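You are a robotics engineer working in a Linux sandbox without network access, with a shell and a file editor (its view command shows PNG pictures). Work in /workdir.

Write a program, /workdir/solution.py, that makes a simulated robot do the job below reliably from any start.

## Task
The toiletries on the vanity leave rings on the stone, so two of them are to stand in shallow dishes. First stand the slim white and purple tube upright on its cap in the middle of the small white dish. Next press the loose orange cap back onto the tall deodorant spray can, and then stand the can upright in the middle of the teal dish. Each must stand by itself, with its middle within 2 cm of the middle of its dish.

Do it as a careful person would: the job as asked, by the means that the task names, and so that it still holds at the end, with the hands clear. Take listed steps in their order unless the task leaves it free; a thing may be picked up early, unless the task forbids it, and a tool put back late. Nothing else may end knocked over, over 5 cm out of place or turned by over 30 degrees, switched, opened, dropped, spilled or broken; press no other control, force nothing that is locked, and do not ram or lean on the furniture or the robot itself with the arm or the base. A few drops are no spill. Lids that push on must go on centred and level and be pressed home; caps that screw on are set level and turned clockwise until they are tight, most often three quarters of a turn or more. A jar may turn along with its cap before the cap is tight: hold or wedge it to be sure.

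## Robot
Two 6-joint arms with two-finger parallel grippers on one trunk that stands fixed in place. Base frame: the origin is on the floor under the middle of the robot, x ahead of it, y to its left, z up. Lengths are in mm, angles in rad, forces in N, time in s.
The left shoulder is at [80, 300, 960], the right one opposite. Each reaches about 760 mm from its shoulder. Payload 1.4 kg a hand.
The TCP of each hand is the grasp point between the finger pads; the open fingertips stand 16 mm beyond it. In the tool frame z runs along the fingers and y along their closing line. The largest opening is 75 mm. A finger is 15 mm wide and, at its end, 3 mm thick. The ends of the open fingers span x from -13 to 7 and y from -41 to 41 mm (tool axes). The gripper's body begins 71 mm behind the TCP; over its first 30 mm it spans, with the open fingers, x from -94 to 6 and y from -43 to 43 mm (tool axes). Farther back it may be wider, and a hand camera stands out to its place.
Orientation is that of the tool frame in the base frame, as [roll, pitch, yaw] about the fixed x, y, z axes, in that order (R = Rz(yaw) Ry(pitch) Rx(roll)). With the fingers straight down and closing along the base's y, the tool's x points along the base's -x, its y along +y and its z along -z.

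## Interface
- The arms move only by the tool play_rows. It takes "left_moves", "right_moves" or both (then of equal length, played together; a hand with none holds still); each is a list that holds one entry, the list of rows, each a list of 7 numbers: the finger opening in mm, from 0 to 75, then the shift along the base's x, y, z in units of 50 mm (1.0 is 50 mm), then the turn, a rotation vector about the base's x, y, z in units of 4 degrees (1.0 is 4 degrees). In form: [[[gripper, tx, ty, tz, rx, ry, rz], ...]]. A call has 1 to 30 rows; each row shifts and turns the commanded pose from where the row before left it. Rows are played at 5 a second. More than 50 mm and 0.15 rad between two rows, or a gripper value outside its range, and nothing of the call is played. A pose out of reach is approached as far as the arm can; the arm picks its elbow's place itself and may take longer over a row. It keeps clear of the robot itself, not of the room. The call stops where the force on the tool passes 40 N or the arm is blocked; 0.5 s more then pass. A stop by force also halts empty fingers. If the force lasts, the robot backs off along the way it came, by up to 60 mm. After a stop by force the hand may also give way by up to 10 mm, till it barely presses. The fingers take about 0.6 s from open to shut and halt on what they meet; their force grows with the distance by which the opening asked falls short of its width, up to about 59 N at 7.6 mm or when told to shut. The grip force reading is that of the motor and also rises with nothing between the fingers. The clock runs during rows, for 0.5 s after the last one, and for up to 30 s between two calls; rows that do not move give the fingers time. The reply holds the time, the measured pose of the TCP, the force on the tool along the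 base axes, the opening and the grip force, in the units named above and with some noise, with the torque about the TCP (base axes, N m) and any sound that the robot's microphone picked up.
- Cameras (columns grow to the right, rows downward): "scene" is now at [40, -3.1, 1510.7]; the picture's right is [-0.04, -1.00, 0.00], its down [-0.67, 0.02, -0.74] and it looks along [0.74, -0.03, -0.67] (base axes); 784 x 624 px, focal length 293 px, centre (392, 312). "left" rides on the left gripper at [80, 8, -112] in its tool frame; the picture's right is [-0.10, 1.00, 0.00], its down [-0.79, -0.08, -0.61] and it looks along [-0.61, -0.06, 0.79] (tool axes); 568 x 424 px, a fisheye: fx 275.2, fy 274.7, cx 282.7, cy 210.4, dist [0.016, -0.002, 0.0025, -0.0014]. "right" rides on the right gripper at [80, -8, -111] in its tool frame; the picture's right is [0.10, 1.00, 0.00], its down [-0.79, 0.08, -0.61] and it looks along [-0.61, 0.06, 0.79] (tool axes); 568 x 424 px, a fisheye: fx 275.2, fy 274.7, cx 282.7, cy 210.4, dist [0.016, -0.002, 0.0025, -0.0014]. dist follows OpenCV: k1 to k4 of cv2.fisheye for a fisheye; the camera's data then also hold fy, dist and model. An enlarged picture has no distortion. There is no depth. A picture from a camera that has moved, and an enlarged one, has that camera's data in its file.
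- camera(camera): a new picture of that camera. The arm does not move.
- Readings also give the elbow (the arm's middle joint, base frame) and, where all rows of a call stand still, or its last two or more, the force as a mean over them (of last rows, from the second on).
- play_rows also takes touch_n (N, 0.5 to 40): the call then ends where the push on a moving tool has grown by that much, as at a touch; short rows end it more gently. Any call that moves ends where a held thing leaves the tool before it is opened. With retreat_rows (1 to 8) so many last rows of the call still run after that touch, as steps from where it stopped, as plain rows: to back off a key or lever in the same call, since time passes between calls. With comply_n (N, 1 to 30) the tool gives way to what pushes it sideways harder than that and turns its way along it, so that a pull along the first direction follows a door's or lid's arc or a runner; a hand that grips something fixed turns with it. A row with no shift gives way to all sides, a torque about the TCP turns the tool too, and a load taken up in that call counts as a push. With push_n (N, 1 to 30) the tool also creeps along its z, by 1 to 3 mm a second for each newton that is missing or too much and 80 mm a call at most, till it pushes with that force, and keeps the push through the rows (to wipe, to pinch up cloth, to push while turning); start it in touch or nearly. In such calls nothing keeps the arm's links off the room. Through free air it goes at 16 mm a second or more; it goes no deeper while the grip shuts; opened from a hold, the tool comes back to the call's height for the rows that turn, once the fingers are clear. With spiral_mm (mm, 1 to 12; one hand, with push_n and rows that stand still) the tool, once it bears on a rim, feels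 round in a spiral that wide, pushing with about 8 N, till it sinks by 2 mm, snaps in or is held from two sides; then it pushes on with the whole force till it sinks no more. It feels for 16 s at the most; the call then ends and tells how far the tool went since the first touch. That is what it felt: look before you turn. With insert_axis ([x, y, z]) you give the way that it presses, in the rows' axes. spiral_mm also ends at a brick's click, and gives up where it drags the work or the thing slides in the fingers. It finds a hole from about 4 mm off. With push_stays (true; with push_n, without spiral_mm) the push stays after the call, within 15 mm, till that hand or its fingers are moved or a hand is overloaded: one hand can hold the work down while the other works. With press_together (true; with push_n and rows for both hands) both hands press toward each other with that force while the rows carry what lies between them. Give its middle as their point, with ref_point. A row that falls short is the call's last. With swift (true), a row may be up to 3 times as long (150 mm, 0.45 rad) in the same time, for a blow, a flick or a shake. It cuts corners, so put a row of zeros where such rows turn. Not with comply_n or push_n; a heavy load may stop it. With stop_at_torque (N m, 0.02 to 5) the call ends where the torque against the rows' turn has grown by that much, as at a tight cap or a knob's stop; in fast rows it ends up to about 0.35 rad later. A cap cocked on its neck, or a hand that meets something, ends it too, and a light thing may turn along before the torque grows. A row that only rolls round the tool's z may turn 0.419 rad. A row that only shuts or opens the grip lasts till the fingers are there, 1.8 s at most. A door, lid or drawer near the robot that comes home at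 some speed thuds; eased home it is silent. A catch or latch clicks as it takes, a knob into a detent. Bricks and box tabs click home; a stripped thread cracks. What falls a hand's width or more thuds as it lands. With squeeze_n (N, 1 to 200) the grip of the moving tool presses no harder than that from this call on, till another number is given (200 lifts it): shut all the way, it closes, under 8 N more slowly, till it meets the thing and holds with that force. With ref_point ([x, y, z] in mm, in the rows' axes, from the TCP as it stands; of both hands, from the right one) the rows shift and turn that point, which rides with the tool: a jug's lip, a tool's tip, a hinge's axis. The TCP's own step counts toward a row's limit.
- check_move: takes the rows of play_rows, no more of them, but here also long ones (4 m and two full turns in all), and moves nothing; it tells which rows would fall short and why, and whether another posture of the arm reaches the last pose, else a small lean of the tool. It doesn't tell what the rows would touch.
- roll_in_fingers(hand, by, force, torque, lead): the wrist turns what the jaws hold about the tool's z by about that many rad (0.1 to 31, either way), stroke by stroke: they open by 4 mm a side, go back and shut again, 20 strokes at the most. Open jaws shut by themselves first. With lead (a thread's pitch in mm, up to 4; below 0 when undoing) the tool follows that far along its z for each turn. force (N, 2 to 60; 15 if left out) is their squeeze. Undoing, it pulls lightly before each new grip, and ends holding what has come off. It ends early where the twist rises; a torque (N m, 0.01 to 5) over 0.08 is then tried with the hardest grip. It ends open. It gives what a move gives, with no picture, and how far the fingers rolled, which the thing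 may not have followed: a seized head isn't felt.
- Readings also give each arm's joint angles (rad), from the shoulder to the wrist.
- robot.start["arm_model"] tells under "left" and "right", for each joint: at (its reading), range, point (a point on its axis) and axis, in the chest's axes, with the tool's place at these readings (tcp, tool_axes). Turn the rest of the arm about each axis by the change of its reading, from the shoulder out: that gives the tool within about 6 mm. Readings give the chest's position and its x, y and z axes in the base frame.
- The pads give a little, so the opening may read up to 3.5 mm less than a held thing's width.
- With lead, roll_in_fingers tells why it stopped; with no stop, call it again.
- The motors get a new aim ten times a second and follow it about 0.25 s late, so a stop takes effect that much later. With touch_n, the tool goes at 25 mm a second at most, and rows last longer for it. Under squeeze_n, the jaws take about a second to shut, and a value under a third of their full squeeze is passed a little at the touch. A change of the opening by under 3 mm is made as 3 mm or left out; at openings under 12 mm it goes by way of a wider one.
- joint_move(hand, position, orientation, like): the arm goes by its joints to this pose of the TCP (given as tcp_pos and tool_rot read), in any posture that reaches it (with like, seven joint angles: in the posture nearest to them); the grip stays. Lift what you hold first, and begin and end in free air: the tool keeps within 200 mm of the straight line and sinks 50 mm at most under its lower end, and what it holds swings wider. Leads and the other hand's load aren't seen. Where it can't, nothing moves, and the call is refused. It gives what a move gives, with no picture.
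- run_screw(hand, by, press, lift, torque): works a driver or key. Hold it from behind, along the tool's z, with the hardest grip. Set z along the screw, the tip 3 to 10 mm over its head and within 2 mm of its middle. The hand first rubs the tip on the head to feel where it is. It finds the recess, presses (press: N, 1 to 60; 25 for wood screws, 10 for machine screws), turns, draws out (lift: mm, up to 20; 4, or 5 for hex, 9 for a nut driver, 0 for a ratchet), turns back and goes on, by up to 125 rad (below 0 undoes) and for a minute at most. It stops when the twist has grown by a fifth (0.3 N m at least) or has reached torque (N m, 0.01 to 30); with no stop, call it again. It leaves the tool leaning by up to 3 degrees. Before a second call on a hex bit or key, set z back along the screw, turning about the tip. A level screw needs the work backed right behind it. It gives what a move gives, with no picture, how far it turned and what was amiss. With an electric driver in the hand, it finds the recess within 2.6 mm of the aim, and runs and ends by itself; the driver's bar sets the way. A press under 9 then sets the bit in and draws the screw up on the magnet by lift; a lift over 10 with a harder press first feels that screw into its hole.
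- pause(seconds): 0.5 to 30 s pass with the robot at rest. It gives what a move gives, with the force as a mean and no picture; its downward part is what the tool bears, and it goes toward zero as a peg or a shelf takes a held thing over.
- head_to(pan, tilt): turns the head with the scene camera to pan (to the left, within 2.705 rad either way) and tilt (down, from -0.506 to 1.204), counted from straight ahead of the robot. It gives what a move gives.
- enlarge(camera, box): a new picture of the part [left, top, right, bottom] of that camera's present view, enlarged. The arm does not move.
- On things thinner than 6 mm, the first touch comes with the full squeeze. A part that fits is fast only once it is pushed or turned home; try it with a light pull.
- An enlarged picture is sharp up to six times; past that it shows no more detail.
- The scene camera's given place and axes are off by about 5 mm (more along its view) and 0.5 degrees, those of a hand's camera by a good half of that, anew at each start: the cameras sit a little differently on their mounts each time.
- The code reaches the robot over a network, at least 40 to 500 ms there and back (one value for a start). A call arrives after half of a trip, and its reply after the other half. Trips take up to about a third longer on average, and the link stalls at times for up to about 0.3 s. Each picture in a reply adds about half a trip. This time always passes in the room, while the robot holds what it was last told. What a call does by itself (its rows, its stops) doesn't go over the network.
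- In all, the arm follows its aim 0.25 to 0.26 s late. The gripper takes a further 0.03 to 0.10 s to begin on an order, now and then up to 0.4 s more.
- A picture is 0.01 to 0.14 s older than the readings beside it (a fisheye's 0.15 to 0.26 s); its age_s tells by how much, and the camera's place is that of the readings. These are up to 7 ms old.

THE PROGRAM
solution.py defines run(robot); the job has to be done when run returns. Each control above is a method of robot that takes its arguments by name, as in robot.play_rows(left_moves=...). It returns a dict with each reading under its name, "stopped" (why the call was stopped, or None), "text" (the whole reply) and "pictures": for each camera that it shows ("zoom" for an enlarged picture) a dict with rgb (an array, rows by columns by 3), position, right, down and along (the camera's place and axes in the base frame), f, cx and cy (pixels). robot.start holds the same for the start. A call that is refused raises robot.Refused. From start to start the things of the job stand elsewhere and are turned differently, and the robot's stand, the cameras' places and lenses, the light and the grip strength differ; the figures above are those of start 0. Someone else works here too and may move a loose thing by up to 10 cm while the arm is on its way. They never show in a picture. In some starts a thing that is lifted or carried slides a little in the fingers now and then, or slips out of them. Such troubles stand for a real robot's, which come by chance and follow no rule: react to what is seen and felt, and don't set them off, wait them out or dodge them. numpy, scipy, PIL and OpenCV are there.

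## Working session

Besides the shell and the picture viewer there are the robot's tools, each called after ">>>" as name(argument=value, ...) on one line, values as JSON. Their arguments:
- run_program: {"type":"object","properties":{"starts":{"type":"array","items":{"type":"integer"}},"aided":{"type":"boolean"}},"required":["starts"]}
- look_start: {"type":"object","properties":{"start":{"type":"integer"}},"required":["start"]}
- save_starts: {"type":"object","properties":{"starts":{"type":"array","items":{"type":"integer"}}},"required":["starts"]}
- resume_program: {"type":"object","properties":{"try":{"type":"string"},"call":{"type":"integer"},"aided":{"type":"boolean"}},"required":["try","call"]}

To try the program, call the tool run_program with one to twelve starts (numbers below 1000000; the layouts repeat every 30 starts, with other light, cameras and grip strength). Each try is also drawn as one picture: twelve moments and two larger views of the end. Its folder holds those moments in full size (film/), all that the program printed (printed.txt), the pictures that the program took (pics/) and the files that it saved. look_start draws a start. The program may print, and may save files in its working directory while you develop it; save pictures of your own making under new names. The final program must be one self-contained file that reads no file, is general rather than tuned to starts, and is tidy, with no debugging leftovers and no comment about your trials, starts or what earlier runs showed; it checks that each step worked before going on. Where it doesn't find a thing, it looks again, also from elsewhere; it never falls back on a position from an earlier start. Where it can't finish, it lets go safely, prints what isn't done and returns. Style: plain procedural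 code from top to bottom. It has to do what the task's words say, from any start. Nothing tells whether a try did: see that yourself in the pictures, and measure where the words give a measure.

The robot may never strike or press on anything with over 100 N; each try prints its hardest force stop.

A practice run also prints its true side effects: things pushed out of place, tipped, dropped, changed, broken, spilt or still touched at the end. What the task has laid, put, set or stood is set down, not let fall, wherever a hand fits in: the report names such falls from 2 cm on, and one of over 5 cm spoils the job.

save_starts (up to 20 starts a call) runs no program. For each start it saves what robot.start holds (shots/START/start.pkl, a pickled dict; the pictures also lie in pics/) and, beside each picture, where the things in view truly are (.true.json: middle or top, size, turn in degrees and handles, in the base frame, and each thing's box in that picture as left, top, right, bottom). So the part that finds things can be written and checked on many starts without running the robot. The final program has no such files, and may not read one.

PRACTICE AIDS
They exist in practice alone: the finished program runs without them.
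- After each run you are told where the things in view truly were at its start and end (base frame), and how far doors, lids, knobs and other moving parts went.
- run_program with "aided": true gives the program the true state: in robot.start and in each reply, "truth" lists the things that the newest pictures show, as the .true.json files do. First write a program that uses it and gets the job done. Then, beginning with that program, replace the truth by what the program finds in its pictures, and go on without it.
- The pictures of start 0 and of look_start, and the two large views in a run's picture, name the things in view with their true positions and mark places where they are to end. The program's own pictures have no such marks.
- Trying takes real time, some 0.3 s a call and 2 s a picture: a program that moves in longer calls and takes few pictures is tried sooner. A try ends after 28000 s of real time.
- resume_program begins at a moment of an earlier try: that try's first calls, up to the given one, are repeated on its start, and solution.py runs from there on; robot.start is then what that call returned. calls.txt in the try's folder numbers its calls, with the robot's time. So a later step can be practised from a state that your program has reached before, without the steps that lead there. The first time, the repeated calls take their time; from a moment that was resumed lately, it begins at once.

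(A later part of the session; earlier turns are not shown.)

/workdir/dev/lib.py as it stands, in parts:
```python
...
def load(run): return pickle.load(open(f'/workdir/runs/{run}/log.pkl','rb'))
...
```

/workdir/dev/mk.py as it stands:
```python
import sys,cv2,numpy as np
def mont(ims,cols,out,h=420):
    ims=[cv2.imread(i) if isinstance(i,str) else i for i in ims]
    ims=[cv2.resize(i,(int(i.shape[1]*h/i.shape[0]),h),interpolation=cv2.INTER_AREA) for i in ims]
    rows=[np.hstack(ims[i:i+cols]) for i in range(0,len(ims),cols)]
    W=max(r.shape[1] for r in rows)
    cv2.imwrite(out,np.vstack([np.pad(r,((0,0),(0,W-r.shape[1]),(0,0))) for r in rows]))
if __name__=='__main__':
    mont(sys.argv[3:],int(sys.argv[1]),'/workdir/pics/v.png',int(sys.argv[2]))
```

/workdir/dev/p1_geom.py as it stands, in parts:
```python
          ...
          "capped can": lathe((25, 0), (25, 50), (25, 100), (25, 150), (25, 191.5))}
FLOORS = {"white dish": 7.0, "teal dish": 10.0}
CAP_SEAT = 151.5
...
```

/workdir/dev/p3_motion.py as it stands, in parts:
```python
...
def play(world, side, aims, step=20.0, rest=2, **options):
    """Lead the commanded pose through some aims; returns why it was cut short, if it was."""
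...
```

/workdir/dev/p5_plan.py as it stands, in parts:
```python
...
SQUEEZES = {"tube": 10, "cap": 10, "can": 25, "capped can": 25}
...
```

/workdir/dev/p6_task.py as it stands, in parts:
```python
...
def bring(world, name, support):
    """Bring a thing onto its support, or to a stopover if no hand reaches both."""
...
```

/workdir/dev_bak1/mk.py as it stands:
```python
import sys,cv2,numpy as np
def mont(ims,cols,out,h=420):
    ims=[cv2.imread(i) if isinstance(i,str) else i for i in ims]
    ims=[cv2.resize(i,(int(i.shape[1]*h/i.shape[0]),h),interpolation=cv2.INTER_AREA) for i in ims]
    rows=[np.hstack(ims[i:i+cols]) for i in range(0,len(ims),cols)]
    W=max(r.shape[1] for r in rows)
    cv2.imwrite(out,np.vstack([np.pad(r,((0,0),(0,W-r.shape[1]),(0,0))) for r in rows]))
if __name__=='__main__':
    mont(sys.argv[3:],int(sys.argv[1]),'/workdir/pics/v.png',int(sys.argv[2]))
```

```bash
cd /workdir/dev && cat p5_plan.py p6_task.py dbg.py; cat sm.sh mk.sh
```

```text
# ---------------------------------------------------------------- planning

SHOULDERS = {"left": np.array([60.0, 300.0, 960.0]), "right": np.array([60.0, -300.0, 960.0])}
PARKED = {"left": (np.array([300.0, 400.0, 1090.0]), tool_axes(45, 10)),
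          "right": (np.array([300.0, -400.0, 1090.0]), tool_axes(45, -10))}
# Ways to hold each thing (pitch of the fingers, height of the grip), best first.
GRIPS = {
    "tube": [(38, 42), (44, 50), (32, 48), (26, 58), (20, 68)],
    "cap": [(38, 26), (44, 25), (34, 29), (52, 24)],
    "can": [(30, 125), (40, 128), (20, 125), (12, 125)],
    "capped can": [(30, 130), (40, 130), (20, 130), (12, 130)],
}
SQUEEZES = {"tube": 10, "cap": 10, "can": 25, "capped can": 25}
PRESS_SQUEEZE = 25
OPENINGS = {"tube": (75, 56), "cap": (75,), "can": (75,), "capped can": (75,)}
HOVER = {None: 20, "white dish": 30, "teal dish": 32, "can": 44}


def overreach(world, side, place, axes):
    """By how many mm a pose lies beyond the arm's comfortable reach; negative within it."""
    axes = axes @ world[side]["twist"].T
    wrist = place - world[side]["shift"] - axes @ [44, 0, 166] - SHOULDERS[side]
    heading = unit(wrist * [1, 1, 0])
    along = unit(heading * (heading @ axes[:, 2]) + UP * axes[2, 2])
    return np.linalg.norm(wrist - 74 * along - 20 * heading) - 506


def gripper_points(opening):
    """Points on the fingers, body, wrist and camera of a hand, in tool axes."""
    fingers = [grid([low, 7], np.array([1, 1, -1, -1]) * (opening / 2 + np.array([0, thick, 0, thick])), [z])
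               for low, thick, z in ((-13, 3, 16), (-13, 7, 0), (-25, 13, -20), (-50, 18, -40), (-94, 24, -60))]
    body = grid([-94, -60, -27, 6], [-45, -15, 15, 45], [-71, -86, -101])
    wrist = lathe((42, -130), (42, -165), (42, -200), (42, -240))[::4] - [44, 0, 0]
    camera = np.vstack([grid([68, 93], [-22, 0, 22], [-128, -100]), grid([20, 45], [-14, 14], [-125, -108])])
    return np.vstack([*fingers, body, wrist, camera])


def path_through(poses, spacing):
    """Poses at even steps along the straight lines between some poses."""
    path = poses[:1]
    for (start, start_axes), (end, end_axes) in zip(poses, poses[1:]):
        spin = turn_between(start_axes, end_axes)
        count = int(max(np.linalg.norm(end - start), 300 * np.linalg.norm(spin)) / spacing) + 1
        path += [(start + share * (end - start), turn(share * spin) @ start_axes)
                 for share in np.arange(1, count + 1) / count]
    return path


def gap_to(cloud, name, foot, axes):
    """Least distance of some points from the upright cylinder round a thing."""
    body = foot + BODIES[name] @ axes.T
    centre = body.mean(0)[:2]
    radius = np.linalg.norm(body[:, :2] - centre, axis=1).max()
    return np.maximum(np.linalg.norm(cloud[:, :2] - centre, axis=1) - radius, cloud[:, 2] - body[:, 2].max()).min()


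def clearance(world, poses, points, spare=()):
    """Least distance from the counter and its things of some points that ride with the tool along a path."""
    cloud = np.vstack([place + points @ axes.T for place, axes in path_through(poses, 10)])
    return min([cloud[:, 2].min() - COUNTER + 8]
               + [gap_to(cloud, name, *pose) for name, pose in world["things"].items() if name not in spare])


def plan_pose(world, side, foot, pitch, offset, spare, openings, rise=0):
    """The best way for a hand to come at a thing whose foot is at some place, or None if there is none.

    offset is the foot's place in tool axes; the hand has to be able to rise from there."""
    bearing = np.degrees(np.arctan2(*(foot - SHOULDERS[side])[1::-1]))
    best = None
    for swing in sorted(range(-42, 43, 7), key=abs):
        axes = tool_axes(pitch, bearing + swing)
        place = foot - axes @ offset
        for steep, way in enumerate((-75 * axes[:, 2], 60 * UP - 40 * axes[:, 2])):
            for opening in openings:
                cost = 0.1 * abs(swing) + steep + 0.15 * (openings[0] - opening)
                if best and cost >= best["cost"] or any(
                        overreach(world, side, place + back, axes) > 0 for back in (0, way, rise * UP)):
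                    continue
                room = clearance(world, [(place, axes), (place + way, axes)], gripper_points(opening), spare)
                cost += max(0, 20 - room)
                if room > 3 and not (best and cost >= best["cost"]):
                    best = dict(cost=cost, place=place, axes=axes, way=way, opening=opening, room=room, pitch=pitch)
    return best


def plan_placing(world, side, name, pitch, offset, goal, support):
    spare = [name, "can"] if support == "can" else [name]
    return plan_pose(world, side, goal, pitch, offset, spare, OPENINGS[name][-1:], HOVER[support] + 6)


def plan_transfer(world, name, start, goal, support):
    """The best hand and grip to take a thing at one place and set it down at another, or None."""
    options = []
    for side in SHOULDERS:
        for rank, (pitch, height) in enumerate(GRIPS[name]):
            offset = -height * UP @ tool_axes(pitch, 0)
            placing = plan_placing(world, side, name, pitch, offset, goal, support)
            taking = placing and plan_pose(world, side, start, pitch, offset, [name], OPENINGS[name])
            if taking:
                stretch = sum(np.linalg.norm(foot - SHOULDERS[side]) for foot in (start, goal))
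                options.append(dict(taking, side=side, cost=taking["cost"] + placing["cost"] + 3 * rank + 0.02 * stretch))
    return min(options, key=lambda option: option["cost"], default=None)


def plan_route(world, side, place, axes):
    """The lowest path to a pose that keeps the hand and its load clear of everything."""
    start, start_axes = true_pose(world, side)
    points, load = gripper_points(world[side]["opening"] or 50), world["load"]
    if load:
        points = np.vstack([points, load["offset"] + BODIES[load["name"]][::3] @ load["axes"].T])
    routes = []
    for lift in (0, 12, 25, 40, 55, 75, 100, 130, 160, 190, 220):
        level = start[2] + lift
        corners = [(start + UP * lift, start_axes), (np.array([*place[:2], max(level, place[2])]), axes)]
        path = []
        for spot, spot_axes in path_through([(start, start_axes)] + corners + [(place, axes)], 20)[1:]:
            for _ in range(4):
                spot = spot - unit((spot - SHOULDERS[side]) * [1, 1, 0]) * max(0, overreach(world, side, spot, spot_axes))
            path.append((spot, spot_axes))
        room = clearance(world, [pose for pose in path if pose[0][2] > start[2] + min(lift, 35) - 1], points)
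        routes.append((min(room, 18 if load else 30) - lift / 40, path))
    return max(routes, key=lambda route: route[0])[1]


def bare_stone(world, foot):
    """Share of the surface round a place that is speckled like the stone and not smooth like a basin."""
    view = world["overview"]
    if "speckle" not in view:
        light = np.log(colours(view)[..., 1])
        view["speckle"] = cv2.blur(np.abs(light - cv2.GaussianBlur(light, (0, 0), 3)), (11, 11))
    usual = np.median(sample(view["speckle"], project(view, grid(np.arange(500, 750, 10), np.arange(-250, 250, 10), [COUNTER]))))
    return (sample(view["speckle"], project(view, foot + lathe((20, 0), (40, 0)))) > 0.3 * usual).mean()


def plan_stopover(world, name, near, cost_from):
    """A clear place on the stone that a thing can be brought to and where it serves better, with the transfer there."""
    things = world["things"]
    front = min(things[dish][0][0] - SHAPES[dish][:, 0].max() for dish in FLOORS)
    middle = np.mean([things[dish][0][1] for dish in FLOORS])
    spots, options = [], []
    for foot in grid(front + np.array([22, 42, 70, 100, 130, 160]), middle + np.arange(-260, 261, 13), [COUNTER]):
        room = min(gap_to(foot + BODIES[name], other, *pose) for other, pose in things.items() if other != name)
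        if room > 15 and np.linalg.norm(foot - things[name][0]) > 30:
            spots.append((0.03 * np.linalg.norm(foot - near) + 0.3 * max(0, 35 - room) + 50 * (1 - bare_stone(world, foot)), foot))
    for cost, foot in sorted(spots, key=lambda spot: spot[0]):
        onward = cost_from(foot) if cost < 25 and len(options) < 12 else None
        transfer = onward is not None and plan_transfer(world, name, things[name][0], foot, None)
        if transfer:
            options.append((cost + onward + transfer["cost"], foot, transfer))
    return min(options, key=lambda option: option[0], default=(0, None, None))[1:]


# ---------------------------------------------------------------- handling

def travel(world, side, place, axes):
    return move(world, side, plan_route(world, side, place, axes), 22.0)


def back_away(world, side, way):
    place, axes = true_pose(world, side)
    move(world, side, [(place + way, axes)], 12.0)


def park(world):
    for side, parked in PARKED.items():
        for _ in range(2):
            if np.linalg.norm(true_pose(world, side)[0] - parked[0]) > 50:
                travel(world, side, *parked)


def pick(world, name, plan):
    """Take hold of a standing thing; False if it was not where it was seen or the grip came up empty."""
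    (foot, axes), side, place, tool = world["things"][name], plan["side"], plan["place"], plan["axes"]
    dbg('pick', name, side, plan)
    world[side]["opening"] = plan["opening"]
    if travel(world, side, place + plan["way"] + 20 * UP, tool) or not sight(world, side, name, 28):
        return False
    move(world, side, [(place + plan["way"] * 0.7, tool)], 12.0)
    settle(world, side, place + plan["way"] * 0.7, tool, 2.5)
    if not sight(world, side, name, 8):
        return False
    now = true_pose(world, side)[0]
    if play(world, side, [(world[side]["aim"][0] + place - now, world[side]["aim"][1])], 10.0) or not sight(world, side, name, 4):
        back_away(world, side, plan["way"])
        return False
    settle(world, side, place, tool, 2.0, 3)
    set_opening(world, side, 0, squeeze_n=SQUEEZES[name])
    gap = set_opening(world, side, 0)
    place, tool = true_pose(world, side)
    if not 0.5 < gap / (2 * BODIES[name][:, 1].max()) < 1.5:
        set_opening(world, side, plan["opening"])
        back_away(world, side, plan["way"])
        return False
    offset = (foot - place) @ tool * [1, 0, 1]
    world["load"] = dict(name=name, side=side, pitch=plan["pitch"], offset=offset, axes=tool.T @ axes, gap=gap, origin=foot)
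    del world["things"][name]
    dbg_load(world, side, 'held')
    return True


def check_load(world, view):
    """Measure in a picture where the load now sits in the fingers."""
    load = world["load"]
    name = load["name"]
    place, tool = true_pose(world, load["side"])
    foot, axes = place + tool @ load["offset"], tool @ load["axes"]
    feet = foot + grid([0], [0], np.arange(-44, 9, 2.0) if name != "capped can" else [0])
    trials = [(match(view, name, feet, turned), turned)
              for turned in [turn(UP * angle) @ axes for angle in (np.radians(np.arange(-60, 61, 15)) if name == "tube" else [0])]]
    scores, axes = max(trials, key=lambda trial: trial[0].max())
    score, seen, axes = fit(view, name, feet[scores.argmax()], axes, {"tube": UP[None], "capped can": LEVEL}.get(name))
    dbg('load seen', name, score, seen - foot)
    if score > GOOD_MATCH[name]:
        load["offset"], load["axes"] = (seen - place) @ tool, tool.T @ axes
    return score > GOOD_MATCH[name]


def lower(world, side, place):
    """Sink towards a place in small steps till the hand no longer follows, because its load or its tips have come to rest."""
    hand, heights = world[side], [true_pose(world, side)[0][2]]
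    for _ in range(16):
        drift = np.clip(0.5 * (place - true_pose(world, side)[0]), -1, 1) * [1, 1, 0]
        if play(world, side, [(hand["aim"][0] + drift - 3 * UP, hand["aim"][1])], rest=1):
            break
        heights.append(true_pose(world, side)[0][2])
        steps = 2 if heights[-1] < place[2] + 3 else 4
        if len(heights) > steps and heights[-1 - steps] - heights[-1] < 1.6:
            break
    dbg('lower', -np.diff(heights))


def press_home(world, side):
    """Lean on the held cap a little more each step till it snaps, keeping it level and over the can all the while."""
    hand = world[side]
    set_opening(world, side, 0, squeeze_n=PRESS_SQUEEZE)
    (place, axes), aims = read_pose(world, side), [hand["aim"]]
    load = np.concatenate([-UP, np.cross(axes @ world["load"]["offset"], -UP)]) / 1000
    bias = joint_angles(hand, *hand["aim"]) - joint_angles(hand, place, axes)
    for force in np.arange(2.5, 36, 2.5):
        now, now_axes = read_pose(world, side)
        wanted = joint_angles(hand, np.array([*place[:2], now[2]]), axes)
        bias += 0.5 * (wanted - joint_angles(hand, now, now_axes))
        lean = arm_pose(hand, wanted)[2].T @ load * force / STIFFNESS
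        dbg_press(world, side, force, now - place, turn_between(axes, now_axes))
        if world["snapped"] or np.abs(lean + bias).max() > 0.44 or np.linalg.norm((now - place) * [1, 1, 0.4]) > 12:
            break
        aims.append(arm_pose(hand, wanted + bias + lean)[:2])
        if play(world, side, aims[-1:], 15.0):
            break
    dbg('pressed', force, world['snapped'], world['reply'].get(side + '_mean force'), read_pose(world, side)[0] - place)
    if hand["aim"] is aims[-1]:
        play(world, side, aims[-2::-1], 15.0)


def let_go(world, way):
    """Ease the fingers open and draw the hand away."""
    load, side = world["load"], world["load"]["side"]
    place, tool = true_pose(world, side)
    dbg_load(world, side, 'down')
    gap = world["reply"][side + "_finger_gap"]
    openings = np.minimum(gap + np.array([0, 0, 4, 4, 8, 8, 15, 25, 50, 50, 50]), OPENINGS[load["name"]][-1])
    world[side]["opening"] = openings[-1]
    world["reply"] = world["robot"].play_rows(**{side + "_moves": [[[float(gap), 0, 0, 0, 0, 0, 0] for gap in openings]]})
    world["things"][load["name"]] = place + tool @ load["offset"], tool @ load["axes"]
    dbg_load(world, side, 'let go')
    world["load"] = None
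    back_away(world, side, way)


def put(world, foot, support):
    """Carry the load to a place on the counter, or on a support, and set it down there."""
    load = world["load"]
    side, rise = load["side"], HOVER[support] * UP
    plan = plan_placing(world, side, load["name"], load["pitch"], load["offset"], foot, support)
    dbg('put', support, side, plan)
    tool = plan["axes"]
    stopped = play(world, side, [(world[side]["aim"][0] + 26 * UP, world[side]["aim"][1])], 9.0)
    dbg_load(world, side, 'lifted')
    stopped = stopped or travel(world, side, plan["place"] + rise, tool)
    dbg_load(world, side, 'carried ' + str(stopped))
    if stopped:
        hand_view(world, side)
        counter_view(world)
        dbg_load(world, side, 'after stop')
        return None
    view = sight(world, side, support, 20 if support else 8)
    if not view:
        score, seen, _ = locate(world, counter_view(world), support)
        dbg('from head', score, seen - world["things"][support][0])
        view = sight(world, side, None, 12)
    check_load(world, view)
    place = foot - tool @ load["offset"]
    settle(world, side, place + rise, tool, 1.5)
    dbg_load(world, side, 'above', foot)
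    play(world, side, [(world[side]["aim"][0] - rise + 8 * UP, world[side]["aim"][1])], 6.0)
    lower(world, side, place)
    dbg('contact', true_pose(world, side)[0] - place)
    if support == "can":
        press_home(world, side)
    let_go(world, plan["way"])
    return True


# ---------------------------------------------------------------- the job

def survey(world):
    """Find everything afresh; returns the names of the things that are needed but not to be seen."""
    world["earlier"].update(world["things"])
    world["overview"], world["things"] = counter_view(world), {}
    return [name for name in find_in(world, world["overview"], ("teal dish", "candle", "white dish", "cap", "can", "tube")) if name != "candle"]


def stands_in(world, name, dish):
    return np.linalg.norm((world["things"][name][0] - world["things"][dish][0])[:2]) < 13


def bring(world, name, support):
    """Bring a thing onto its support, or to a stopover if no hand reaches both."""
    start = world["things"][name][0]
    goal = world["things"][support][0] + FLOORS.get(support, CAP_SEAT) * UP
    transfer = plan_transfer(world, name, start, goal, support)
    if not transfer:
        def cost_from(foot):
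            return (plan_transfer(world, name, foot, goal, support) or {}).get("cost")
        goal, transfer = plan_stopover(world, name, (start + goal) / 2, cost_from)
        support = None
        dbg('stopover', goal - world["things"]["white dish"][0] if transfer else None)
    if not transfer:
        return False
    return put(world, goal, support) if pick(world, name, transfer) else True


def draw_can_nearer(world):
    """Stand the can where a hand reaches well over it."""
    def cost_from(foot):
        pitch, height = GRIPS["cap"][0]
        plans = [plan_placing(world, side, "cap", pitch, -height * UP @ tool_axes(pitch, 0), foot + CAP_SEAT * UP, "can")
                 for side in SHOULDERS]
        return min((plan["cost"] for plan in plans if plan), default=None)
    goal, transfer = plan_stopover(world, "can", world["things"]["teal dish"][0] - [60, 0, 0], cost_from)
    dbg('can spot', goal - world["things"]["white dish"][0] if transfer else None)
    if not transfer:
        return False
    return put(world, goal, None) if pick(world, "can", transfer) else True


def next_step(world):
    things = world["things"]
    if not stands_in(world, "tube", "white dish"):
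        return bring(world, "tube", "white dish")
    if "capped can" not in things:
        world["snapped"] = False
        done = bring(world, "cap", "can")
        return draw_can_nearer(world) if done is False else done
    if not world["snapped"]:
        return False
    if not stands_in(world, "capped can", "teal dish"):
        return bring(world, "capped can", "teal dish")
    return "done"


def run(robot):
    world = dict(robot=robot, reply=robot.start, things={}, earlier={}, load=None, snapped=False, presses=0)
    for side, parked in PARKED.items():
        place, axes = read_pose(world, side)
        world[side] = dict(aim=(place, axes), shift=np.zeros(3), twist=np.eye(3), opening=75, doubt=4.5,
                           model=robot.start["arm_model"][side], chest=np.array(robot.start["chest position"]))
        move(world, side, [(place + [-20, 0, 115], axes), parked], 35.0)
        hand_view(world, side)
    robot.head_to(pan=0, tilt=0.8)
    for _ in range(12):
        missing = survey(world)
        if missing:
            print("missing", missing)
            return
        result = next_step(world)
        if result in (None, False, "done"):
            print("result", result)
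            return
        park(world)

# ---- dev only
import pickle as _pk, time as _tm
np.set_printoptions(precision=1,suppress=True,linewidth=200)
_LOG=[]; _T={}; _OUT=open('detail.txt','w') if __name__!='lib' else None
_NAMES={'night serum':'tube','shell dish':'white dish','deodorant spray':'can','ring dish':'teal dish','deodorant cap':'cap','jar candle':'candle'}
def _truth(r):
    for t in r.get('truth',[]):
        if t['name'] in _NAMES: _T[_NAMES[t['name']]]=dict(t,foot=np.array([*t['centre'][:2],t['foot_top_z'][0]]))
    if 'can' in _T: _T['capped can']=_T['can']
class _Spy:
    def __init__(s,r): s._r=r; s.start=r.start; s.Refused=r.Refused; _truth(r.start)
    def __getattr__(s,k):
        f=getattr(s._r,k)
        def g(**a):
            r=f(**a); _LOG.append((k,a,r)); _truth(r)
            odd=[l for l in r['text'].split('\n') if l.startswith(('heard','stopped')) or 'out of reach' in l]
            if odd: dbg('!!',[l[:110] for l in odd])
            return r
        return g
def _n(): return sum(x[0] not in('note','start') for x in _LOG)
def _f(x):
    if isinstance(x,dict) and 'cost' in x: return f"cost {x['cost']:.0f} room {x['room']:.0f} pitch {x['pitch']} yaw {np.degrees(np.arctan2(x['axes'][1,2],x['axes'][0,2])):.0f} open {x['opening']} way {x['way'][2]:.0f}"
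    return f'{x:.2f}' if isinstance(x,(float,np.floating)) else str(x)
def dbg(*a): print(_n(),*map(_f,a),file=_OUT,flush=True); _LOG.append(('note',a[0],a[1:]))
def dbg_found(world,name,score,foot,axes):
    if name=='teal dish' and name in _T and foot is not None: _T['ref']=foot-_T[name]['foot']
    dbg('  found',name,score,foot,*((foot-_T[name]['foot']-_T['ref'],_T[name]['tilt']) if name in _T and foot is not None else ()))
def dbg_sight(world,side,target,error,log):
    dbg(' sight',side,target,'shift',world[side]['shift']-error,' '.join(f'{n[:5]} {s:.2f} {e-error}' for n,s,e in log))
    _LOG.append(('note','state',dict(things=dict(world['things']),hand={k:v for k,v in world[side].items()},side=side,target=target,load=dict(world['load'] or {}))))
def dbg_load(world,side,tag,goal=None):
    l=world['load']; p,R=true_pose(world,side); t=_T.get(l['name']); f=p+R@l['offset']
    dbg('load',tag,l['name'],'gap',world['reply'][side+'_finger_gap'],*(('true',t['foot'],'tilt',t['tilt'],'belief-true',f-t['foot']-_T['ref']) if t else ()),*(('belief-goal',f-goal) if goal is not None else ()))
def dbg_press(world,side,force,d,spin):
    if 'cap' in _T: dbg('  lean',force,d,np.degrees(spin),'cap',_T['cap']['centre'],_T['cap']['tilt'],'can',_T['can']['centre'][:2],_T['can']['tilt'],'gap',world['reply'][side+'_finger_gap'],world['reply'].get(side+'_mean force'))
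_run=run
def run(robot):
    _LOG.append(('start',{},robot.start)); t0=_tm.process_time()
    try: _run(_Spy(robot))
    finally: dbg('cpu',_tm.process_time()-t0); _pk.dump(_LOG,open('log.pkl','wb'))
#!/bin/bash
# compact summary of runs: sm.sh PREFIX
for d in /workdir/runs/$1_start*; do echo "== $(basename $d) $(cat $d/printed.txt | tr '\n' ' ' | cut -c1-150)"; grep -E "pick|!!|press|spot|stopover|after stop|carried [^N]|contact|slip|cpu" $d/detail.txt | sed -E 's/ cost [0-9]+//; s/ open [0-9]+ way [0-9]+//; s/ +/ /g' | cut -c1-130 | tr '\n' ';'; echo; done
#!/bin/bash
cd /workdir/dev; cat "$@" > ../solution.py
```

```bash
cd /workdir/dev && cp -r /workdir/dev /workdir/dev_bak2; ls /workdir/runs | tail -8; grep -v "found\| sight" /workdir/runs/016_start5/detail.txt | cut -c1-210
```

```text
015_start2
015_start25
015_start3
015_start5
016_start1
016_start25
016_start5
016_start7
7 pick tube left cost 25 room 33 pitch 44 yaw -23 open 75 way 52
19 load held tube gap 23.10 true [567.  79. 895.] tilt 0 belief-true [ 1.5  3.4 -0. ]
19 put white dish left cost 7 room 13 pitch 44 yaw -34 open 56 way 52
20 load lifted tube gap 21.60 true [565.  80. 902.] tilt 1 belief-true [1.1 4.  9.3]
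21 load carried None tube gap 21.30 true [466.  20. 928.] tilt 2 belief-true [2.  3.7 9.9]
22 load seen tube 0.75 [ 0.   0.  -8.5]
25 load above tube gap 21.30 true [465.  20. 931.] tilt 1 belief-true [3.6 1.7 1.3] belief-goal [-0.5 -0.9 30.3]
35 lower [-0.2  2.   2.5  2.4  2.1  1.4  1.3  0.5 -0.4]
35 contact [ 5.4 -2.8  0.6]
35 load down tube gap 21.00 true [472.  18. 902.] tilt 2 belief-true [5.  0.2 0.8]
36 load let go tube gap 56.10 true [471.  19. 902.] tilt 0 belief-true [ 1.7  1.5 -4.7]
40 stopover [-22.1 115.6   0. ]
40 pick cap left cost 22 room 19 pitch 38 yaw -10 open 75 way 46
50 load held cap gap 45.30 true [550. 208. 895.] tilt 0 belief-true [ 0.6  7.2 -0. ]
50 put None left cost 0 room 20 pitch 38 yaw -23 open 75 way 46
51 load lifted cap gap 45.30 true [549. 208. 909.] tilt 1 belief-true [0.8 7.6 0.7]
52 load carried None cap gap 45.30 true [447. 130. 923.] tilt 1 belief-true [0.9 7.2 0.8]
53 load seen cap 0.90 [ 1.6 -1.4  0.1]
55 load above cap gap 45.30 true [445. 131. 916.] tilt 0 belief-true [ 2.2  7.2 -0. ] belief-goal [ 0.2 -0.2 21. ]
63 lower [2.8 2.8 3.4 2.9 2.9 0.9 0.4]
63 contact [ 2.6 -1.  -0.7]
63 load down cap gap 45.00 true [448. 130. 895.] tilt 0 belief-true [ 2.6  7.  -0.7]
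64 load let go cap gap 75.00 true [448. 130. 895.] tilt 0 belief-true [-0.1  8.1 -6. ]
68 pick cap right cost 24 room 18 pitch 38 yaw 40 open 75 way 85
78 load held cap gap 44.70 true [451. 127. 895.] tilt 0 belief-true [-2.4  7.   0. ]
78 put can right cost 0 room 134 pitch 38 yaw 11 open 75 way 46
79 load lifted cap gap 44.70 true [450. 126. 902.] tilt 2 belief-true [-3.6  5.7  2.1]
81 load carried None cap gap 44.70 true [ 459. -227. 1102.] tilt 1 belief-true [-6.9  8.9 -2.3]
82 load seen cap 0.86 [ 2.7 -0.2  0.4]
84 load above cap gap 44.70 true [ 449. -220. 1092.] tilt 0 belief-true [ 4.3 -0.1 -2. ] belief-goal [ 0.2 -0.6 43.5]
91 lower [2.1 3.8 1.5 1.5 1.1 0.2]
91 contact [ 2.1  0.4 -1.4]
92   lean 2.50 [0. 0. 0.] [0. 0. 0.] cap [450.0, -218.0, 1067.0] 2 can [453.0, -217.0] 0 gap 48.30 [1.64, -0.27, 1.98]
93   lean 5.00 [-1.  -0.2 -0.7] [ 0.  -0.1 -0. ] cap [449.0, -219.0, 1067.0] 2 can [453.0, -217.0] 0 gap 48.30 [1.79, -0.47, 3.91]
94   lean 7.50 [-1.3 -0.1 -1.1] [-0.1  0.1 -0.1] cap [449.0, -219.0, 1067.0] 2 can [453.0, -217.0] 0 gap 48.30 [0.19, -0.47, 5.67]
95   lean 10.00 [-0.8  0.2 -2. ] [ 0.1  0.2 -0.1] cap [450.0, -218.0, 1066.0] 2 can [453.0, -217.0] 0 gap 48.30 [-0.45, -0.45, 7.72]
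96   lean 12.50 [-1.3  0.3 -3.5] [ 0.1  0.2 -0.1] cap [450.0, -218.0, 1066.0] 3 can [453.0, -217.0] 0 gap 48.30 [0.24, 0.07, 10.63]
97   lean 15.00 [ 0.7  0.1 -4.7] [ 0.2 -0.2 -0.1] cap [452.0, -217.0, 1066.0] 3 can [453.0, -217.0] 0 gap 48.30 [-0.48, 0.38, 13.22]
98 !! ['heard: snap']
98   lean 17.50 [ 1.5  0.6 -6. ] [ 0.1 -0.2 -0.1] cap [453.0, -217.0, 1065.0] 1 can [453.0, -217.0] 0 gap 48.30 [1.72, 0.46, 15.93]
98 pressed 17.50 True [1.72, 0.46, 15.93] [ 1.5  0.6 -6. ]
98 load down cap gap 48.30 true [ 453. -217. 1045.] tilt 1 belief-true [ 4.6 -0.8 -5.8]
99 load let go cap gap 72.90 true [ 452. -210. 1045.] tilt 2 belief-true [-54.2 -20.9 -77.7]
103 pick capped can right cost 18 room 89 pitch 30 yaw 11 open 75 way 37
113 load held capped can gap 48.60 true [ 453. -217.  895.] tilt 0 belief-true [ 1.7 -2.7 -0. ]
113 put teal dish right cost 0 room 68 pitch 30 yaw 24 open 75 way 37
114 load lifted capped can gap 48.60 true [ 448. -218.  908.] tilt 2 belief-true [-2.2 -3.6  1.2]
115 load carried None capped can gap 48.60 true [ 472. -113.  939.] tilt 3 belief-true [-2.3 -3.5  2.4]
118 from head 0.86 [0.4 0.4 0. ]
119 load seen capped can 0.48 [ 1.1 -1.3  0. ]
123 load above capped can gap 48.60 true [ 477. -106.  937.] tilt 0 belief-true [ 3.3 -3.9  0.7] belief-goal [ 0.3  0.1 32.7]
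132 lower [ 4.1  1.4  2.6  1.   3.9  2.  -0.   0.2]
132 contact [ 1.9  1.3 -2.5]
132 load down capped can gap 48.60 true [ 479. -105.  902.] tilt 1 belief-true [ 6.8 -2.1  0.5]
133 load let go capped can gap 73.50 true [ 480. -105.  902.] tilt 0 belief-true [12.2 -0.2  4.6]
137 cpu 44.12
```

```bash
cd /workdir/dev && for s in 1 7; do echo == $s; grep -v "found\| sight\|lower\|load seen" /workdir/runs/016_start$s/detail.txt | cut -c1-170 | grep -v "lean [0-9]\.\|lean 1[0]"; done
```

```text
== 1
7 pick tube left cost 23 room 24 pitch 44 yaw -22 open 75 way 52
19 load held tube gap 24.20 true [524. 116. 895.] tilt 1 belief-true [-1.1 -0.9  0. ]
19 put white dish left cost 1 room 19 pitch 44 yaw -34 open 56 way 52
20 load lifted tube gap 24.20 true [522. 116. 904.] tilt 2 belief-true [-2.7 -0.2  1.4]
21 load carried None tube gap 24.20 true [473.  23. 940.] tilt 2 belief-true [-3.3 -1.5  1.7]
25 load above tube gap 23.20 true [470.  22. 931.] tilt 2 belief-true [ 0.5 -1.4  1.2] belief-goal [ 0.1 -0.7 30.2]
37 contact [ 3.5 -1.9 -0.6]
37 load down tube gap 23.20 true [473.  20. 902.] tilt 1 belief-true [ 3.1 -1.9 -0.6]
38 load let go tube gap 56.10 true [475.  18. 902.] tilt 0 belief-true [-1.5  1.3 -5.9]
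42 stopover [ 24.1 116.4   0. ]
42 pick cap left cost 22 room 19 pitch 38 yaw -10 open 75 way 46
53 load held cap gap 45.30 true [551. 213. 895.] tilt 0 belief-true [0.5 0.2 0. ]
53 put None left cost 1 room 19 pitch 38 yaw -21 open 75 way 46
54 load lifted cap gap 45.30 true [548. 213. 904.] tilt 1 belief-true [0.5 1.1 1. ]
55 load carried None cap gap 45.30 true [495. 140. 920.] tilt 1 belief-true [-0.4 -0.4  1.4]
57 load above cap gap 45.30 true [492. 136. 915.] tilt 1 belief-true [2.7 2.1 0.1] belief-goal [-0.3  0.4 20.1]
66 contact [ 3.2 -1.  -0.9]
66 load down cap gap 45.00 true [495. 134. 895.] tilt 0 belief-true [ 4.1  2.5 -0.8]
67 load let go cap gap 75.00 true [495. 134. 895.] tilt 0 belief-true [ 2.2  3.  -4.2]
71 pick cap right cost 28 room 18 pitch 38 yaw 18 open 75 way 46
84 load held cap gap 48.00 true [495. 134. 895.] tilt 0 belief-true [0.9 1.8 0. ]
84 put can right cost 0 room 129 pitch 38 yaw 12 open 75 way 46
85 load lifted cap gap 48.00 true [496. 135. 920.] tilt 0 belief-true [0.9 1.6 0.4]
87 load carried None cap gap 48.00 true [ 584. -192. 1093.] tilt 1 belief-true [ 2.3 -0.7 -3.3]
90 load above cap gap 48.00 true [ 579. -195. 1090.] tilt 1 belief-true [5.7 1.7 0.1] belief-goal [ 0.1  0.  43.6]
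97 contact [0.7 0.6 0.2]
102   lean 12.50 [-1.4 -0.7 -5.3] [-0.1  0.  -0. ] cap [580.0, -194.0, 1066.0] 2 can [582.0, -192.0] 0 gap 51.80 [1.79, 0.47, 10.82]
103 !! ['heard: snap']
103   lean 15.00 [-0.1 -0.3 -7.4] [-0.1 -0.1  0.2] cap [582.0, -192.0, 1065.0] 0 can [582.0, -192.0] 0 gap 51.80 [1.18, 0.33, 12.33]
103 pressed 15.00 True [1.18, 0.33, 12.33] [-0.1 -0.3 -7.4]
103 load down cap gap 51.80 true [ 582. -192. 1046.] tilt 0 belief-true [ 3.5 -0.7 -6.4]
104 load let go cap gap 75.00 true [ 581. -188. 1045.] tilt 1 belief-true [-33.  -13.4 -72.8]
108 pick capped can right cost 20 room 72 pitch 30 yaw 12 open 75 way 37
120 load held capped can gap 49.90 true [ 582. -191.  895.] tilt 1 belief-true [ 3.5 -3.3  0. ]
120 put teal dish right cost 0 room 65 pitch 30 yaw 25 open 75 way 37
121 load lifted capped can gap 49.90 true [ 574. -193.  902.] tilt 3 belief-true [ 0.1 -4.   1.9]
122 load carried None capped can gap 49.90 true [ 474. -111.  933.] tilt 4 belief-true [-2.5 -2.1  2.9]
125 from head 0.86 [-1.9  0.4  0. ]
128 load above capped can gap 49.90 true [ 480. -109.  938.] tilt 1 belief-true [-0.  -1.5 -1.8] belief-goal [-0.  -0.5 31.2]
138 contact [ 1.6  0.6 -5.5]
138 load down capped can gap 49.90 true [ 482. -109.  902.] tilt 1 belief-true [ 2.5  0.6 -2.6]
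139 load let go capped can gap 74.70 true [ 484. -109.  902.] tilt 0 belief-true [ 5.9  3.2 -0.2]
143 cpu 41.89
== 7
7 pick tube left cost 23 room 42 pitch 44 yaw -32 open 75 way 52
19 load held tube gap 31.80 true [415.  80. 895.] tilt 2 belief-true [2.1 2.1 0. ]
19 put white dish left cost 3 room 17 pitch 44 yaw -40 open 56 way 52
20 load lifted tube gap 31.80 true [414.  81. 912.] tilt 2 belief-true [0.6 2.8 0.5]
21 load carried None tube gap 31.80 true [471. -28. 943.] tilt 2 belief-true [-0.8  0.1  1.3]
23 load above tube gap 31.80 true [468. -30. 933.] tilt 2 belief-true [ 3.3  1.  -1.1] belief-goal [ 1.3  0.7 29.9]
30 contact [ 3.1 -2.4 -1.4]
30 load down tube gap 31.50 true [468. -32. 902.] tilt 2 belief-true [ 6.  -0.7 -1.4]
31 load let go tube gap 55.50 true [470. -31. 902.] tilt 0 belief-true [ 4.4 -1.3 -1. ]
36 pick cap right cost 32 room 16 pitch 34 yaw 43 open 75 way 42
50 load held cap gap 47.00 true [553. 155. 897.] tilt 0 belief-true [-2.4  5.7 -2. ]
50 put can right cost 0 room 133 pitch 34 yaw 3 open 75 way 42
51 load lifted cap gap 47.00 true [553. 155. 930.] tilt 1 belief-true [-1.6  5.2 -1.8]
53 load carried None cap gap 47.00 true [ 477. -265. 1097.] tilt 1 belief-true [-0.  -0.8 -6.9]
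56 load above cap gap 47.00 true [ 488. -271. 1086.] tilt 1 belief-true [-10.7   3.6   4.7] belief-goal [-0.3  0.1 44.2]
61 contact [3.1 0.3 4.8]
66   lean 12.50 [-2.8  0.3 -4.6] [0.1 0.4 0. ] cap [490.0, -270.0, 1067.0] 2 can [487.0, -270.0] 2 gap 49.00 [-0.56, 0.51, 13.37]
67   lean 15.00 [-2.8  0.5 -6.5] [0.1 0.7 0.1] cap [490.0, -270.0, 1067.0] 2 can [487.0, -270.0] 2 gap 49.00 [-2.47, -0.21, 14.83]
68 !! ['heard: snap']
68   lean 17.50 [ -2.5   0.5 -12.2] [0.1 0.9 0.2] cap [490.0, -270.0, 1066.0] 2 can [487.0, -270.0] 2 gap 49.00 [0.04, 0.39, 17.55]
68 pressed 17.50 True [0.04, 0.39, 17.55] [ -2.5   0.5 -12.2]
68 load down cap gap 49.00 true [ 490. -270. 1045.] tilt 2 belief-true [-11.2   3.5  -6.1]
69 load let go cap gap 74.00 true [ 484. -265. 1045.] tilt 2 belief-true [-53.   -4.6 -75.5]
73 pick capped can right cost 17 room 89 pitch 30 yaw 3 open 75 way 37
85 load held capped can gap 48.20 true [ 484. -273.  895.] tilt 1 belief-true [-0.2  2.7  0. ]
85 put teal dish right cost 0 room 63 pitch 30 yaw 18 open 75 way 37
86 load lifted capped can gap 48.20 true [ 475. -273.  899.] tilt 3 belief-true [-4.9  1.6  1.6]
87 load carried None capped can gap 48.20 true [ 469. -170.  944.] tilt 3 belief-true [-4.2  4.5  1.9]
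90 from head 0.85 [-0.6  0.8  0. ]
95 load above capped can gap 48.20 true [ 479. -161.  935.] tilt 1 belief-true [ 0.3 -0.3 -0.2] belief-goal [-0.7 -1.3 29.8]
102 contact [ 2.7  0.7 -4. ]
102 load down capped can gap 48.00 true [ 483. -160.  902.] tilt 1 belief-true [ 2.3  1.1 -0.9]
103 load let go capped can gap 73.20 true [ 483. -159.  902.] tilt 0 belief-true [ 2.3 -0.4 -1.1]
107 cpu 27.72
```

```bash
cd /workdir/dev && cat t24.py lib.py; ls /workdir/runs | tr '\n' ' '; for d in /workdir/runs/0*_start*; do if [ -f $d/detail.txt ]; then echo "$(basename $d) $(grep -E 'load (held|lifted|carried.*|above|down|after stop) tube' $d/detail.txt | sed -E 's/.*load ([a-z]+).* gap ([0-9.]+).*/\1 \2/' | tr '\n' ' ') $(grep -c 'left the tool' $d/detail.txt)"; fi; done
```

```text
from lib import *
import os
for run in sorted(os.listdir('/workdir/runs')):
    if not os.path.exists(f'/workdir/runs/{run}/log.pkl') or run<sys.argv[1]: continue
    L=load(run); C=calls(L); out=[]; hold=None
    for n,(k,a,r) in enumerate(C,1):
        if k!='play_rows': continue
        side='left' if 'left_moves' in a else 'right'; rows=a[side+'_moves'][0]; g=r[side+'_finger_gap']
        if rows[0][0]==0:
            if hold is None: hold=[side[0],n,r['time_s']]
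            if len(hold)<9 and (len(hold)==3 or isinstance(hold[-1],str) or abs(g-hold[-1])>0.4): hold.append(g)
            if r['stopped']: hold.append('STOP@%.0f'%r['time_s']+r['stopped'][:18])
        elif hold: out.append(hold); hold=None
    if hold: out.append(hold)
    print(run,' | '.join(' '.join(map(str,h[:1]+h[2:])) for h in out))
import glob
exec(''.join(open(f).read() for f in sorted(glob.glob('/workdir/dev/p[0-9]_*.py'))))
def dbg(*a): pass
dbg_found=dbg_sight=dbg_load=dbg_press=dbg
import pickle,time,glob,sys
from mk import mont
np.set_printoptions(precision=1,suppress=True,linewidth=170)
NAMES={'night serum':'tube','shell dish':'white dish','deodorant spray':'can','ring dish':'teal dish','deodorant cap':'cap','jar candle':'candle'}
def truth(r):
    return {NAMES[t['name']]:dict(t,foot=np.array([*t['centre'][:2],t['foot_top_z'][0]])) for t in r['truth'] if t['name'] in NAMES}
def load(run): return pickle.load(open(f'/workdir/runs/{run}/log.pkl','rb'))
def draw(im,view,name,foot,axes,col=(0,255,0),k=1):
    p,o=outline(view,name,foot,axes,80)
    for q in project(view,foot+p@axes.T): cv2.circle(im,tuple((((q+.5)*k-.5)*16).astype(int)),12,col,-1,cv2.LINE_AA,4)
def survey_view(L,tag='survey'):
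    i=[j for j,(k,a,r) in enumerate(L) if k=='note' and a==tag][0]
    sc=make_view(L[i-2][2]['pictures']['scene']); A0=sc['axes']; straighten(sc,0.7)
    v=make_view(L[i-1][2]['pictures']['zoom']); v['axes']=sc['axes']@A0.T@v['axes']
    T=truth(L[0][2]); T.update(truth(L[i-1][2])); T.setdefault('candle',{'foot':T['white dish']['foot']+[190,28,0]})
    return v,T
def noted(L,tag):
    for j,(k,a,r) in enumerate(L):
        if k=='note' and a==tag:
            rep=[x[2] for x in L[:j] if x[0] in('play_rows','start')][-1]
            T={}
            for x in L[:j]:
                if x[0]!='note' and 'truth' in x[2]: T.update(truth(x[2]))
            yield make_view(list(L[j-1][2]['pictures'].values())[0]),T,rep
RUNS=sorted(r.split('/')[-1] for r in glob.glob('/workdir/runs/00[79]_start*'))
def calls(L): return [x for x in L if x[0] not in('note','start')]
def pic(L,n): return make_view(list(calls(L)[n-1][2]['pictures'].values())[0])
def sights(L):
    """views with the believed pose, before correction"""
    n=0
    for j,x in enumerate(L):
        if x[0] not in('note','start'): n+=1
        if x[0]=='play_rows': rep=x[2]
        if x[0]=='camera': P=x[2]
        if x[0]=='note' and x[1]=='state':
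            s=x[2]; w={'reply':rep,s['side']:dict(s['hand']),'things':s['things'],'load':s['load'] or None}
            w['robot']=type('R',(),{'camera':lambda self,camera,P=P:P})()
            T={}
            for y in L[:j]:
                if y[0]!='note' and 'truth' in y[2]: T.update(truth(y[2]))
            yield n,w,s['side'],s['target'],T
def g3(a): return (np.clip(a,0,1)*255).astype(np.uint8)[...,None].repeat(3,2)
002_start1 004_start0 005_start0 005_start3 005_start5 006_start0 007_start1 007_start2 007_start9 008_start5 009_start63 009_start64 009_start65 009_start66 009_start67 009_start68 009_start70 009_start71 009_start72 009_start73 009_start74 009_start75 010_start5 010_start7 011_start5 012_start5 013_start0 013_start11 013_start5 014_start0 014_start25 014_start5 015_start0 015_start1 015_start2 015_start25 015_start3 015_start5 016_start1 016_start25 016_start5 016_start7 013_start0 held 32.20 carried 32.20 above 32.20 down 32.20 held 32.00  0
013_start11 held 27.20 carried 27.20 above 27.20 down 27.20 held 26.90  0
013_start5 held 23.10 carried 21.60 above 21.60 down 21.30  0
014_start0 held 31.50 carried 31.50 above 31.50 down 31.50  0
014_start25 held 25.60 carried 25.60 above 25.60 down 20.80  1
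014_start5 held 22.50 carried 22.50 above 22.50 down 22.50  0
015_start0 held 31.20 carried 31.20 above 31.20 down 31.20  0
015_start1 held 23.20 carried 22.60 above 22.60 down 22.30  0
015_start2 held 28.30 carried 28.30 above 28.30 down 27.10  0
015_start25 held 20.20 carried 0.00 after 0.00  2
015_start3 held 30.70 carried 30.70 above 30.70 down 30.70  0
015_start5 held 23.70 carried 23.70 above 23.70 down 23.70  0
016_start1 held 24.20 lifted 24.20 carried 24.20 above 23.20 down 23.20  0
016_start25 held 24.00 lifted 24.00 carried 2.90 after 2.90  2
016_start5 held 23.10 lifted 21.60 carried 21.30 above 21.30 down 21.00  0
016_start7 held 31.80 lifted 31.80 carried 31.80 above 31.80 down 31.50  0
```

```bash
cd /workdir/dev && python3 -c "
import pickle,numpy as np
np.set_printoptions(precision=3,suppress=True,linewidth=200)
import glob
f=sorted(glob.glob('/workdir/shots/0/start.pkl'))[0]
s=pickle.load(open(f,'rb'))
m=s['arm_model']['left']
for k,v in m.items(): print(k,np.array(v))
L=pickle.load(open('/workdir/runs/015_start25/log.pkl','rb'))
for k,a,r in L[::-1]:
    if isinstance(r,dict) and r.get('truth'):
        for t in r['truth']:
            if t['name']=='night serum': print(t)
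        break
"; cat /workdir/runs/015_start25/calls.txt | tail -8 | cut -c1-200; ls /workdir/runs/015_start25 /workdir/runs/015_start25/pics
```

```text
at [ 0.007  0.465  0.     1.627  1.051  1.566 -0.004]
range [[-2.583  3.019]
 [-1.536  2.059]
 [ 0.     0.   ]
 [ 0.035  3.054]
 [-1.536  1.536]
 [ 0.035  3.107]
 [-2.059  2.059]]
point [[ 60.  300.  -40.9]
 [ 80.  299.8   0. ]
 [ 80.  299.8   0. ]
 [198.4 299.  236. ]
 [440.7 297.4 166. ]
 [480.1 297.1  91.9]
 [440.6 297.2  56.7]]
axis [[ 0.     0.    -1.   ]
 [ 0.007  1.     0.   ]
 [ 0.     0.     0.   ]
 [ 0.007  1.     0.   ]
 [ 0.007  1.     0.   ]
 [ 1.    -0.007 -0.002]
 [ 0.002  0.005  1.   ]]
slides [False False False False False False False]
tcp [396.4 297.1 -74.3]
tool_axes [[-1.     0.011  0.001]
 [ 0.011  1.    -0.005]
 [-0.002 -0.005 -1.   ]]
{'name': 'night serum', 'centre': [430.0, 92.0, 908.0], 'size': [39.0, 27.0, 110.0], 'yaw': 41.0, 'tilt': 91, 'foot_top_z': [885.0, 931.0]}
16 32.8 s play_rows
17 34.2 s play_rows
18 39.6 s play_rows
19 41.3 s play_rows
20 44.0 s play_rows
21 44.2 s camera
22 44.7 s camera
23 45.1 s enlarge
/workdir/runs/015_start25:
calls.txt
detail.txt
film
film.png
log.pkl
pics
printed.txt
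solution.py

/workdir/runs/015_start25/pics:
000_left.json
000_left.png
000_right.json
000_right.png
000_scene.json
000_scene.png
002_left.json
002_left.png
005_right.json
005_right.png
007_scene.json
007_scene.png
008_zoom.json
008_zoom.png
011_left.json
011_left.png
015_left.json
015_left.png
017_left.json
017_left.png
026_left.json
026_left.png
027_scene.json
027_scene.png
028_zoom.json
028_zoom.png
```

```bash
cd /workdir/dev && python3 t24.py 009 | cut -c1-220
```

```text
009_start63 l 24.5 29.4 19.8 STOP@34stopped in row 16  19.8
009_start64 l 30.6 25.2
009_start65 l 25.4 23.9
009_start66 l 20.9 32.0
009_start67 l 29.4 32.7
009_start68 l 24.7 25.7
009_start70 l 24.3 32.7
009_start71 l 21.8 28.3 27.4 13.4 STOP@30stopped in row 13  10.3
009_start72 l 21.1 30.4 12.9 STOP@26stopped in row 6 ( 12.8
009_start73 l 25.8 21.7
009_start74 l 22.5 30.0
009_start75 l 21.6 21.2
010_start5 l 21.3 48.6 | r 48.8 48.3 51.6
010_start7 l 22.1 47.0 | r 48.4 49.0 51.8
011_start5 
012_start5 
013_start0 l 33.4 32.2 | l 91.7 32.0
013_start11 l 35.6 27.2 | l 92.8 26.9
013_start5 l 35.2 23.1 21.6 | l 140.7 45.0 | r 196.7 44.4
014_start0 l 34.0 31.5 | r 97.7 48.9 | l 156.8 44.2 | r 208.7 46.0 48.6
014_start25 l 36.2 25.6 20.8 STOP@54stopped in row 2 ( | r 94.6 47.4 46.1 49.0
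014_start5 l 34.7 22.5 | l 87.6 45.0 42.9 | r 133.3 44.4 47.7
015_start0 l 37.8 31.2 | r 98.6 48.9 | l 164.3 44.2 | r 219.5 45.5 48.6 | r 330.6 48.6 47.8 | r 520.8 47.8
015_start1 l 34.6 23.2 22.6 | l 93.2 45.3 44.3 | r 148.4 48.7 52.1 | r 241.2 49.0
015_start2 l 36.5 28.3 27.6 27.1 | r 88.8 49.7 | l 141.8 45.3 | r 194.2 46.2 48.8 | r 298.7 49.0 | r 381.7 48.3
015_start25 l 39.6 20.2 0.0 STOP@44stopped in row 8 (
015_start3 l 36.8 30.7 | r 93.9 49.1 | l 146.4 45.6
015_start5 l 37.8 23.7 | l 96.9 45.3 | r 147.8 44.1 48.0
016_start1 l 35.9 24.2 23.2 | l 97.6 45.3 | r 153.7 48.0 52.1 | r 218.4 49.9
016_start25 l 37.8 24.0 2.9 STOP@45stopped in row 11 
016_start5 l 36.6 23.1 21.6 21.0 | l 97.3 45.3 | r 151.1 44.7 48.3 | r 214.3 48.6
016_start7 l 33.8 31.8 | r 90.8 47.0 49.5 49.0 | r 152.1 48.2
```

View /workdir/runs/015_start25/pics/028_zoom.png

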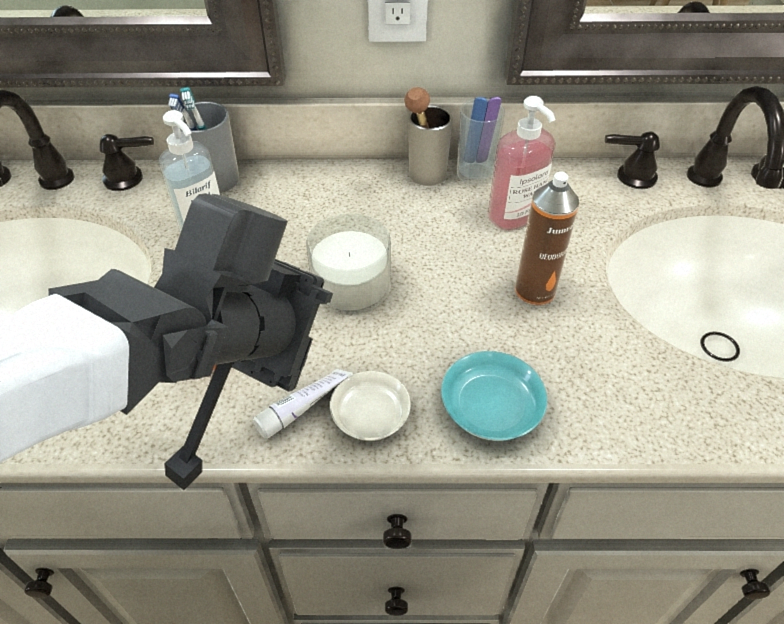

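```bash
cd /workdir/dev && sed -i 's/"teal dish": 10.0}/"teal dish": 7.0}/' p1_geom.py && python3 - <<'E'
s=open('p6_task.py').read()
s=s.replace('''        if play(world, side, aims[-1:], 15.0):
            break
''','''        if play(world, side, aims[-1:], 15.0):
            return
''').replace('''    if hand["aim"] is aims[-1]:
        play(world, side, aims[-2::-1], 15.0)
''','''    play(world, side, aims[-2::-1], 15.0)
''')
open('p6_task.py','w').write(s)
E
cat > x1.py <<'E'

SQUEEZES["tube"]=25
def next_step(world):
    bring(world,"tube","white dish")
    return "done"
E
./mk.sh p[1-6]_*.py dbg.py x1.py
```

```text
(no output)
```

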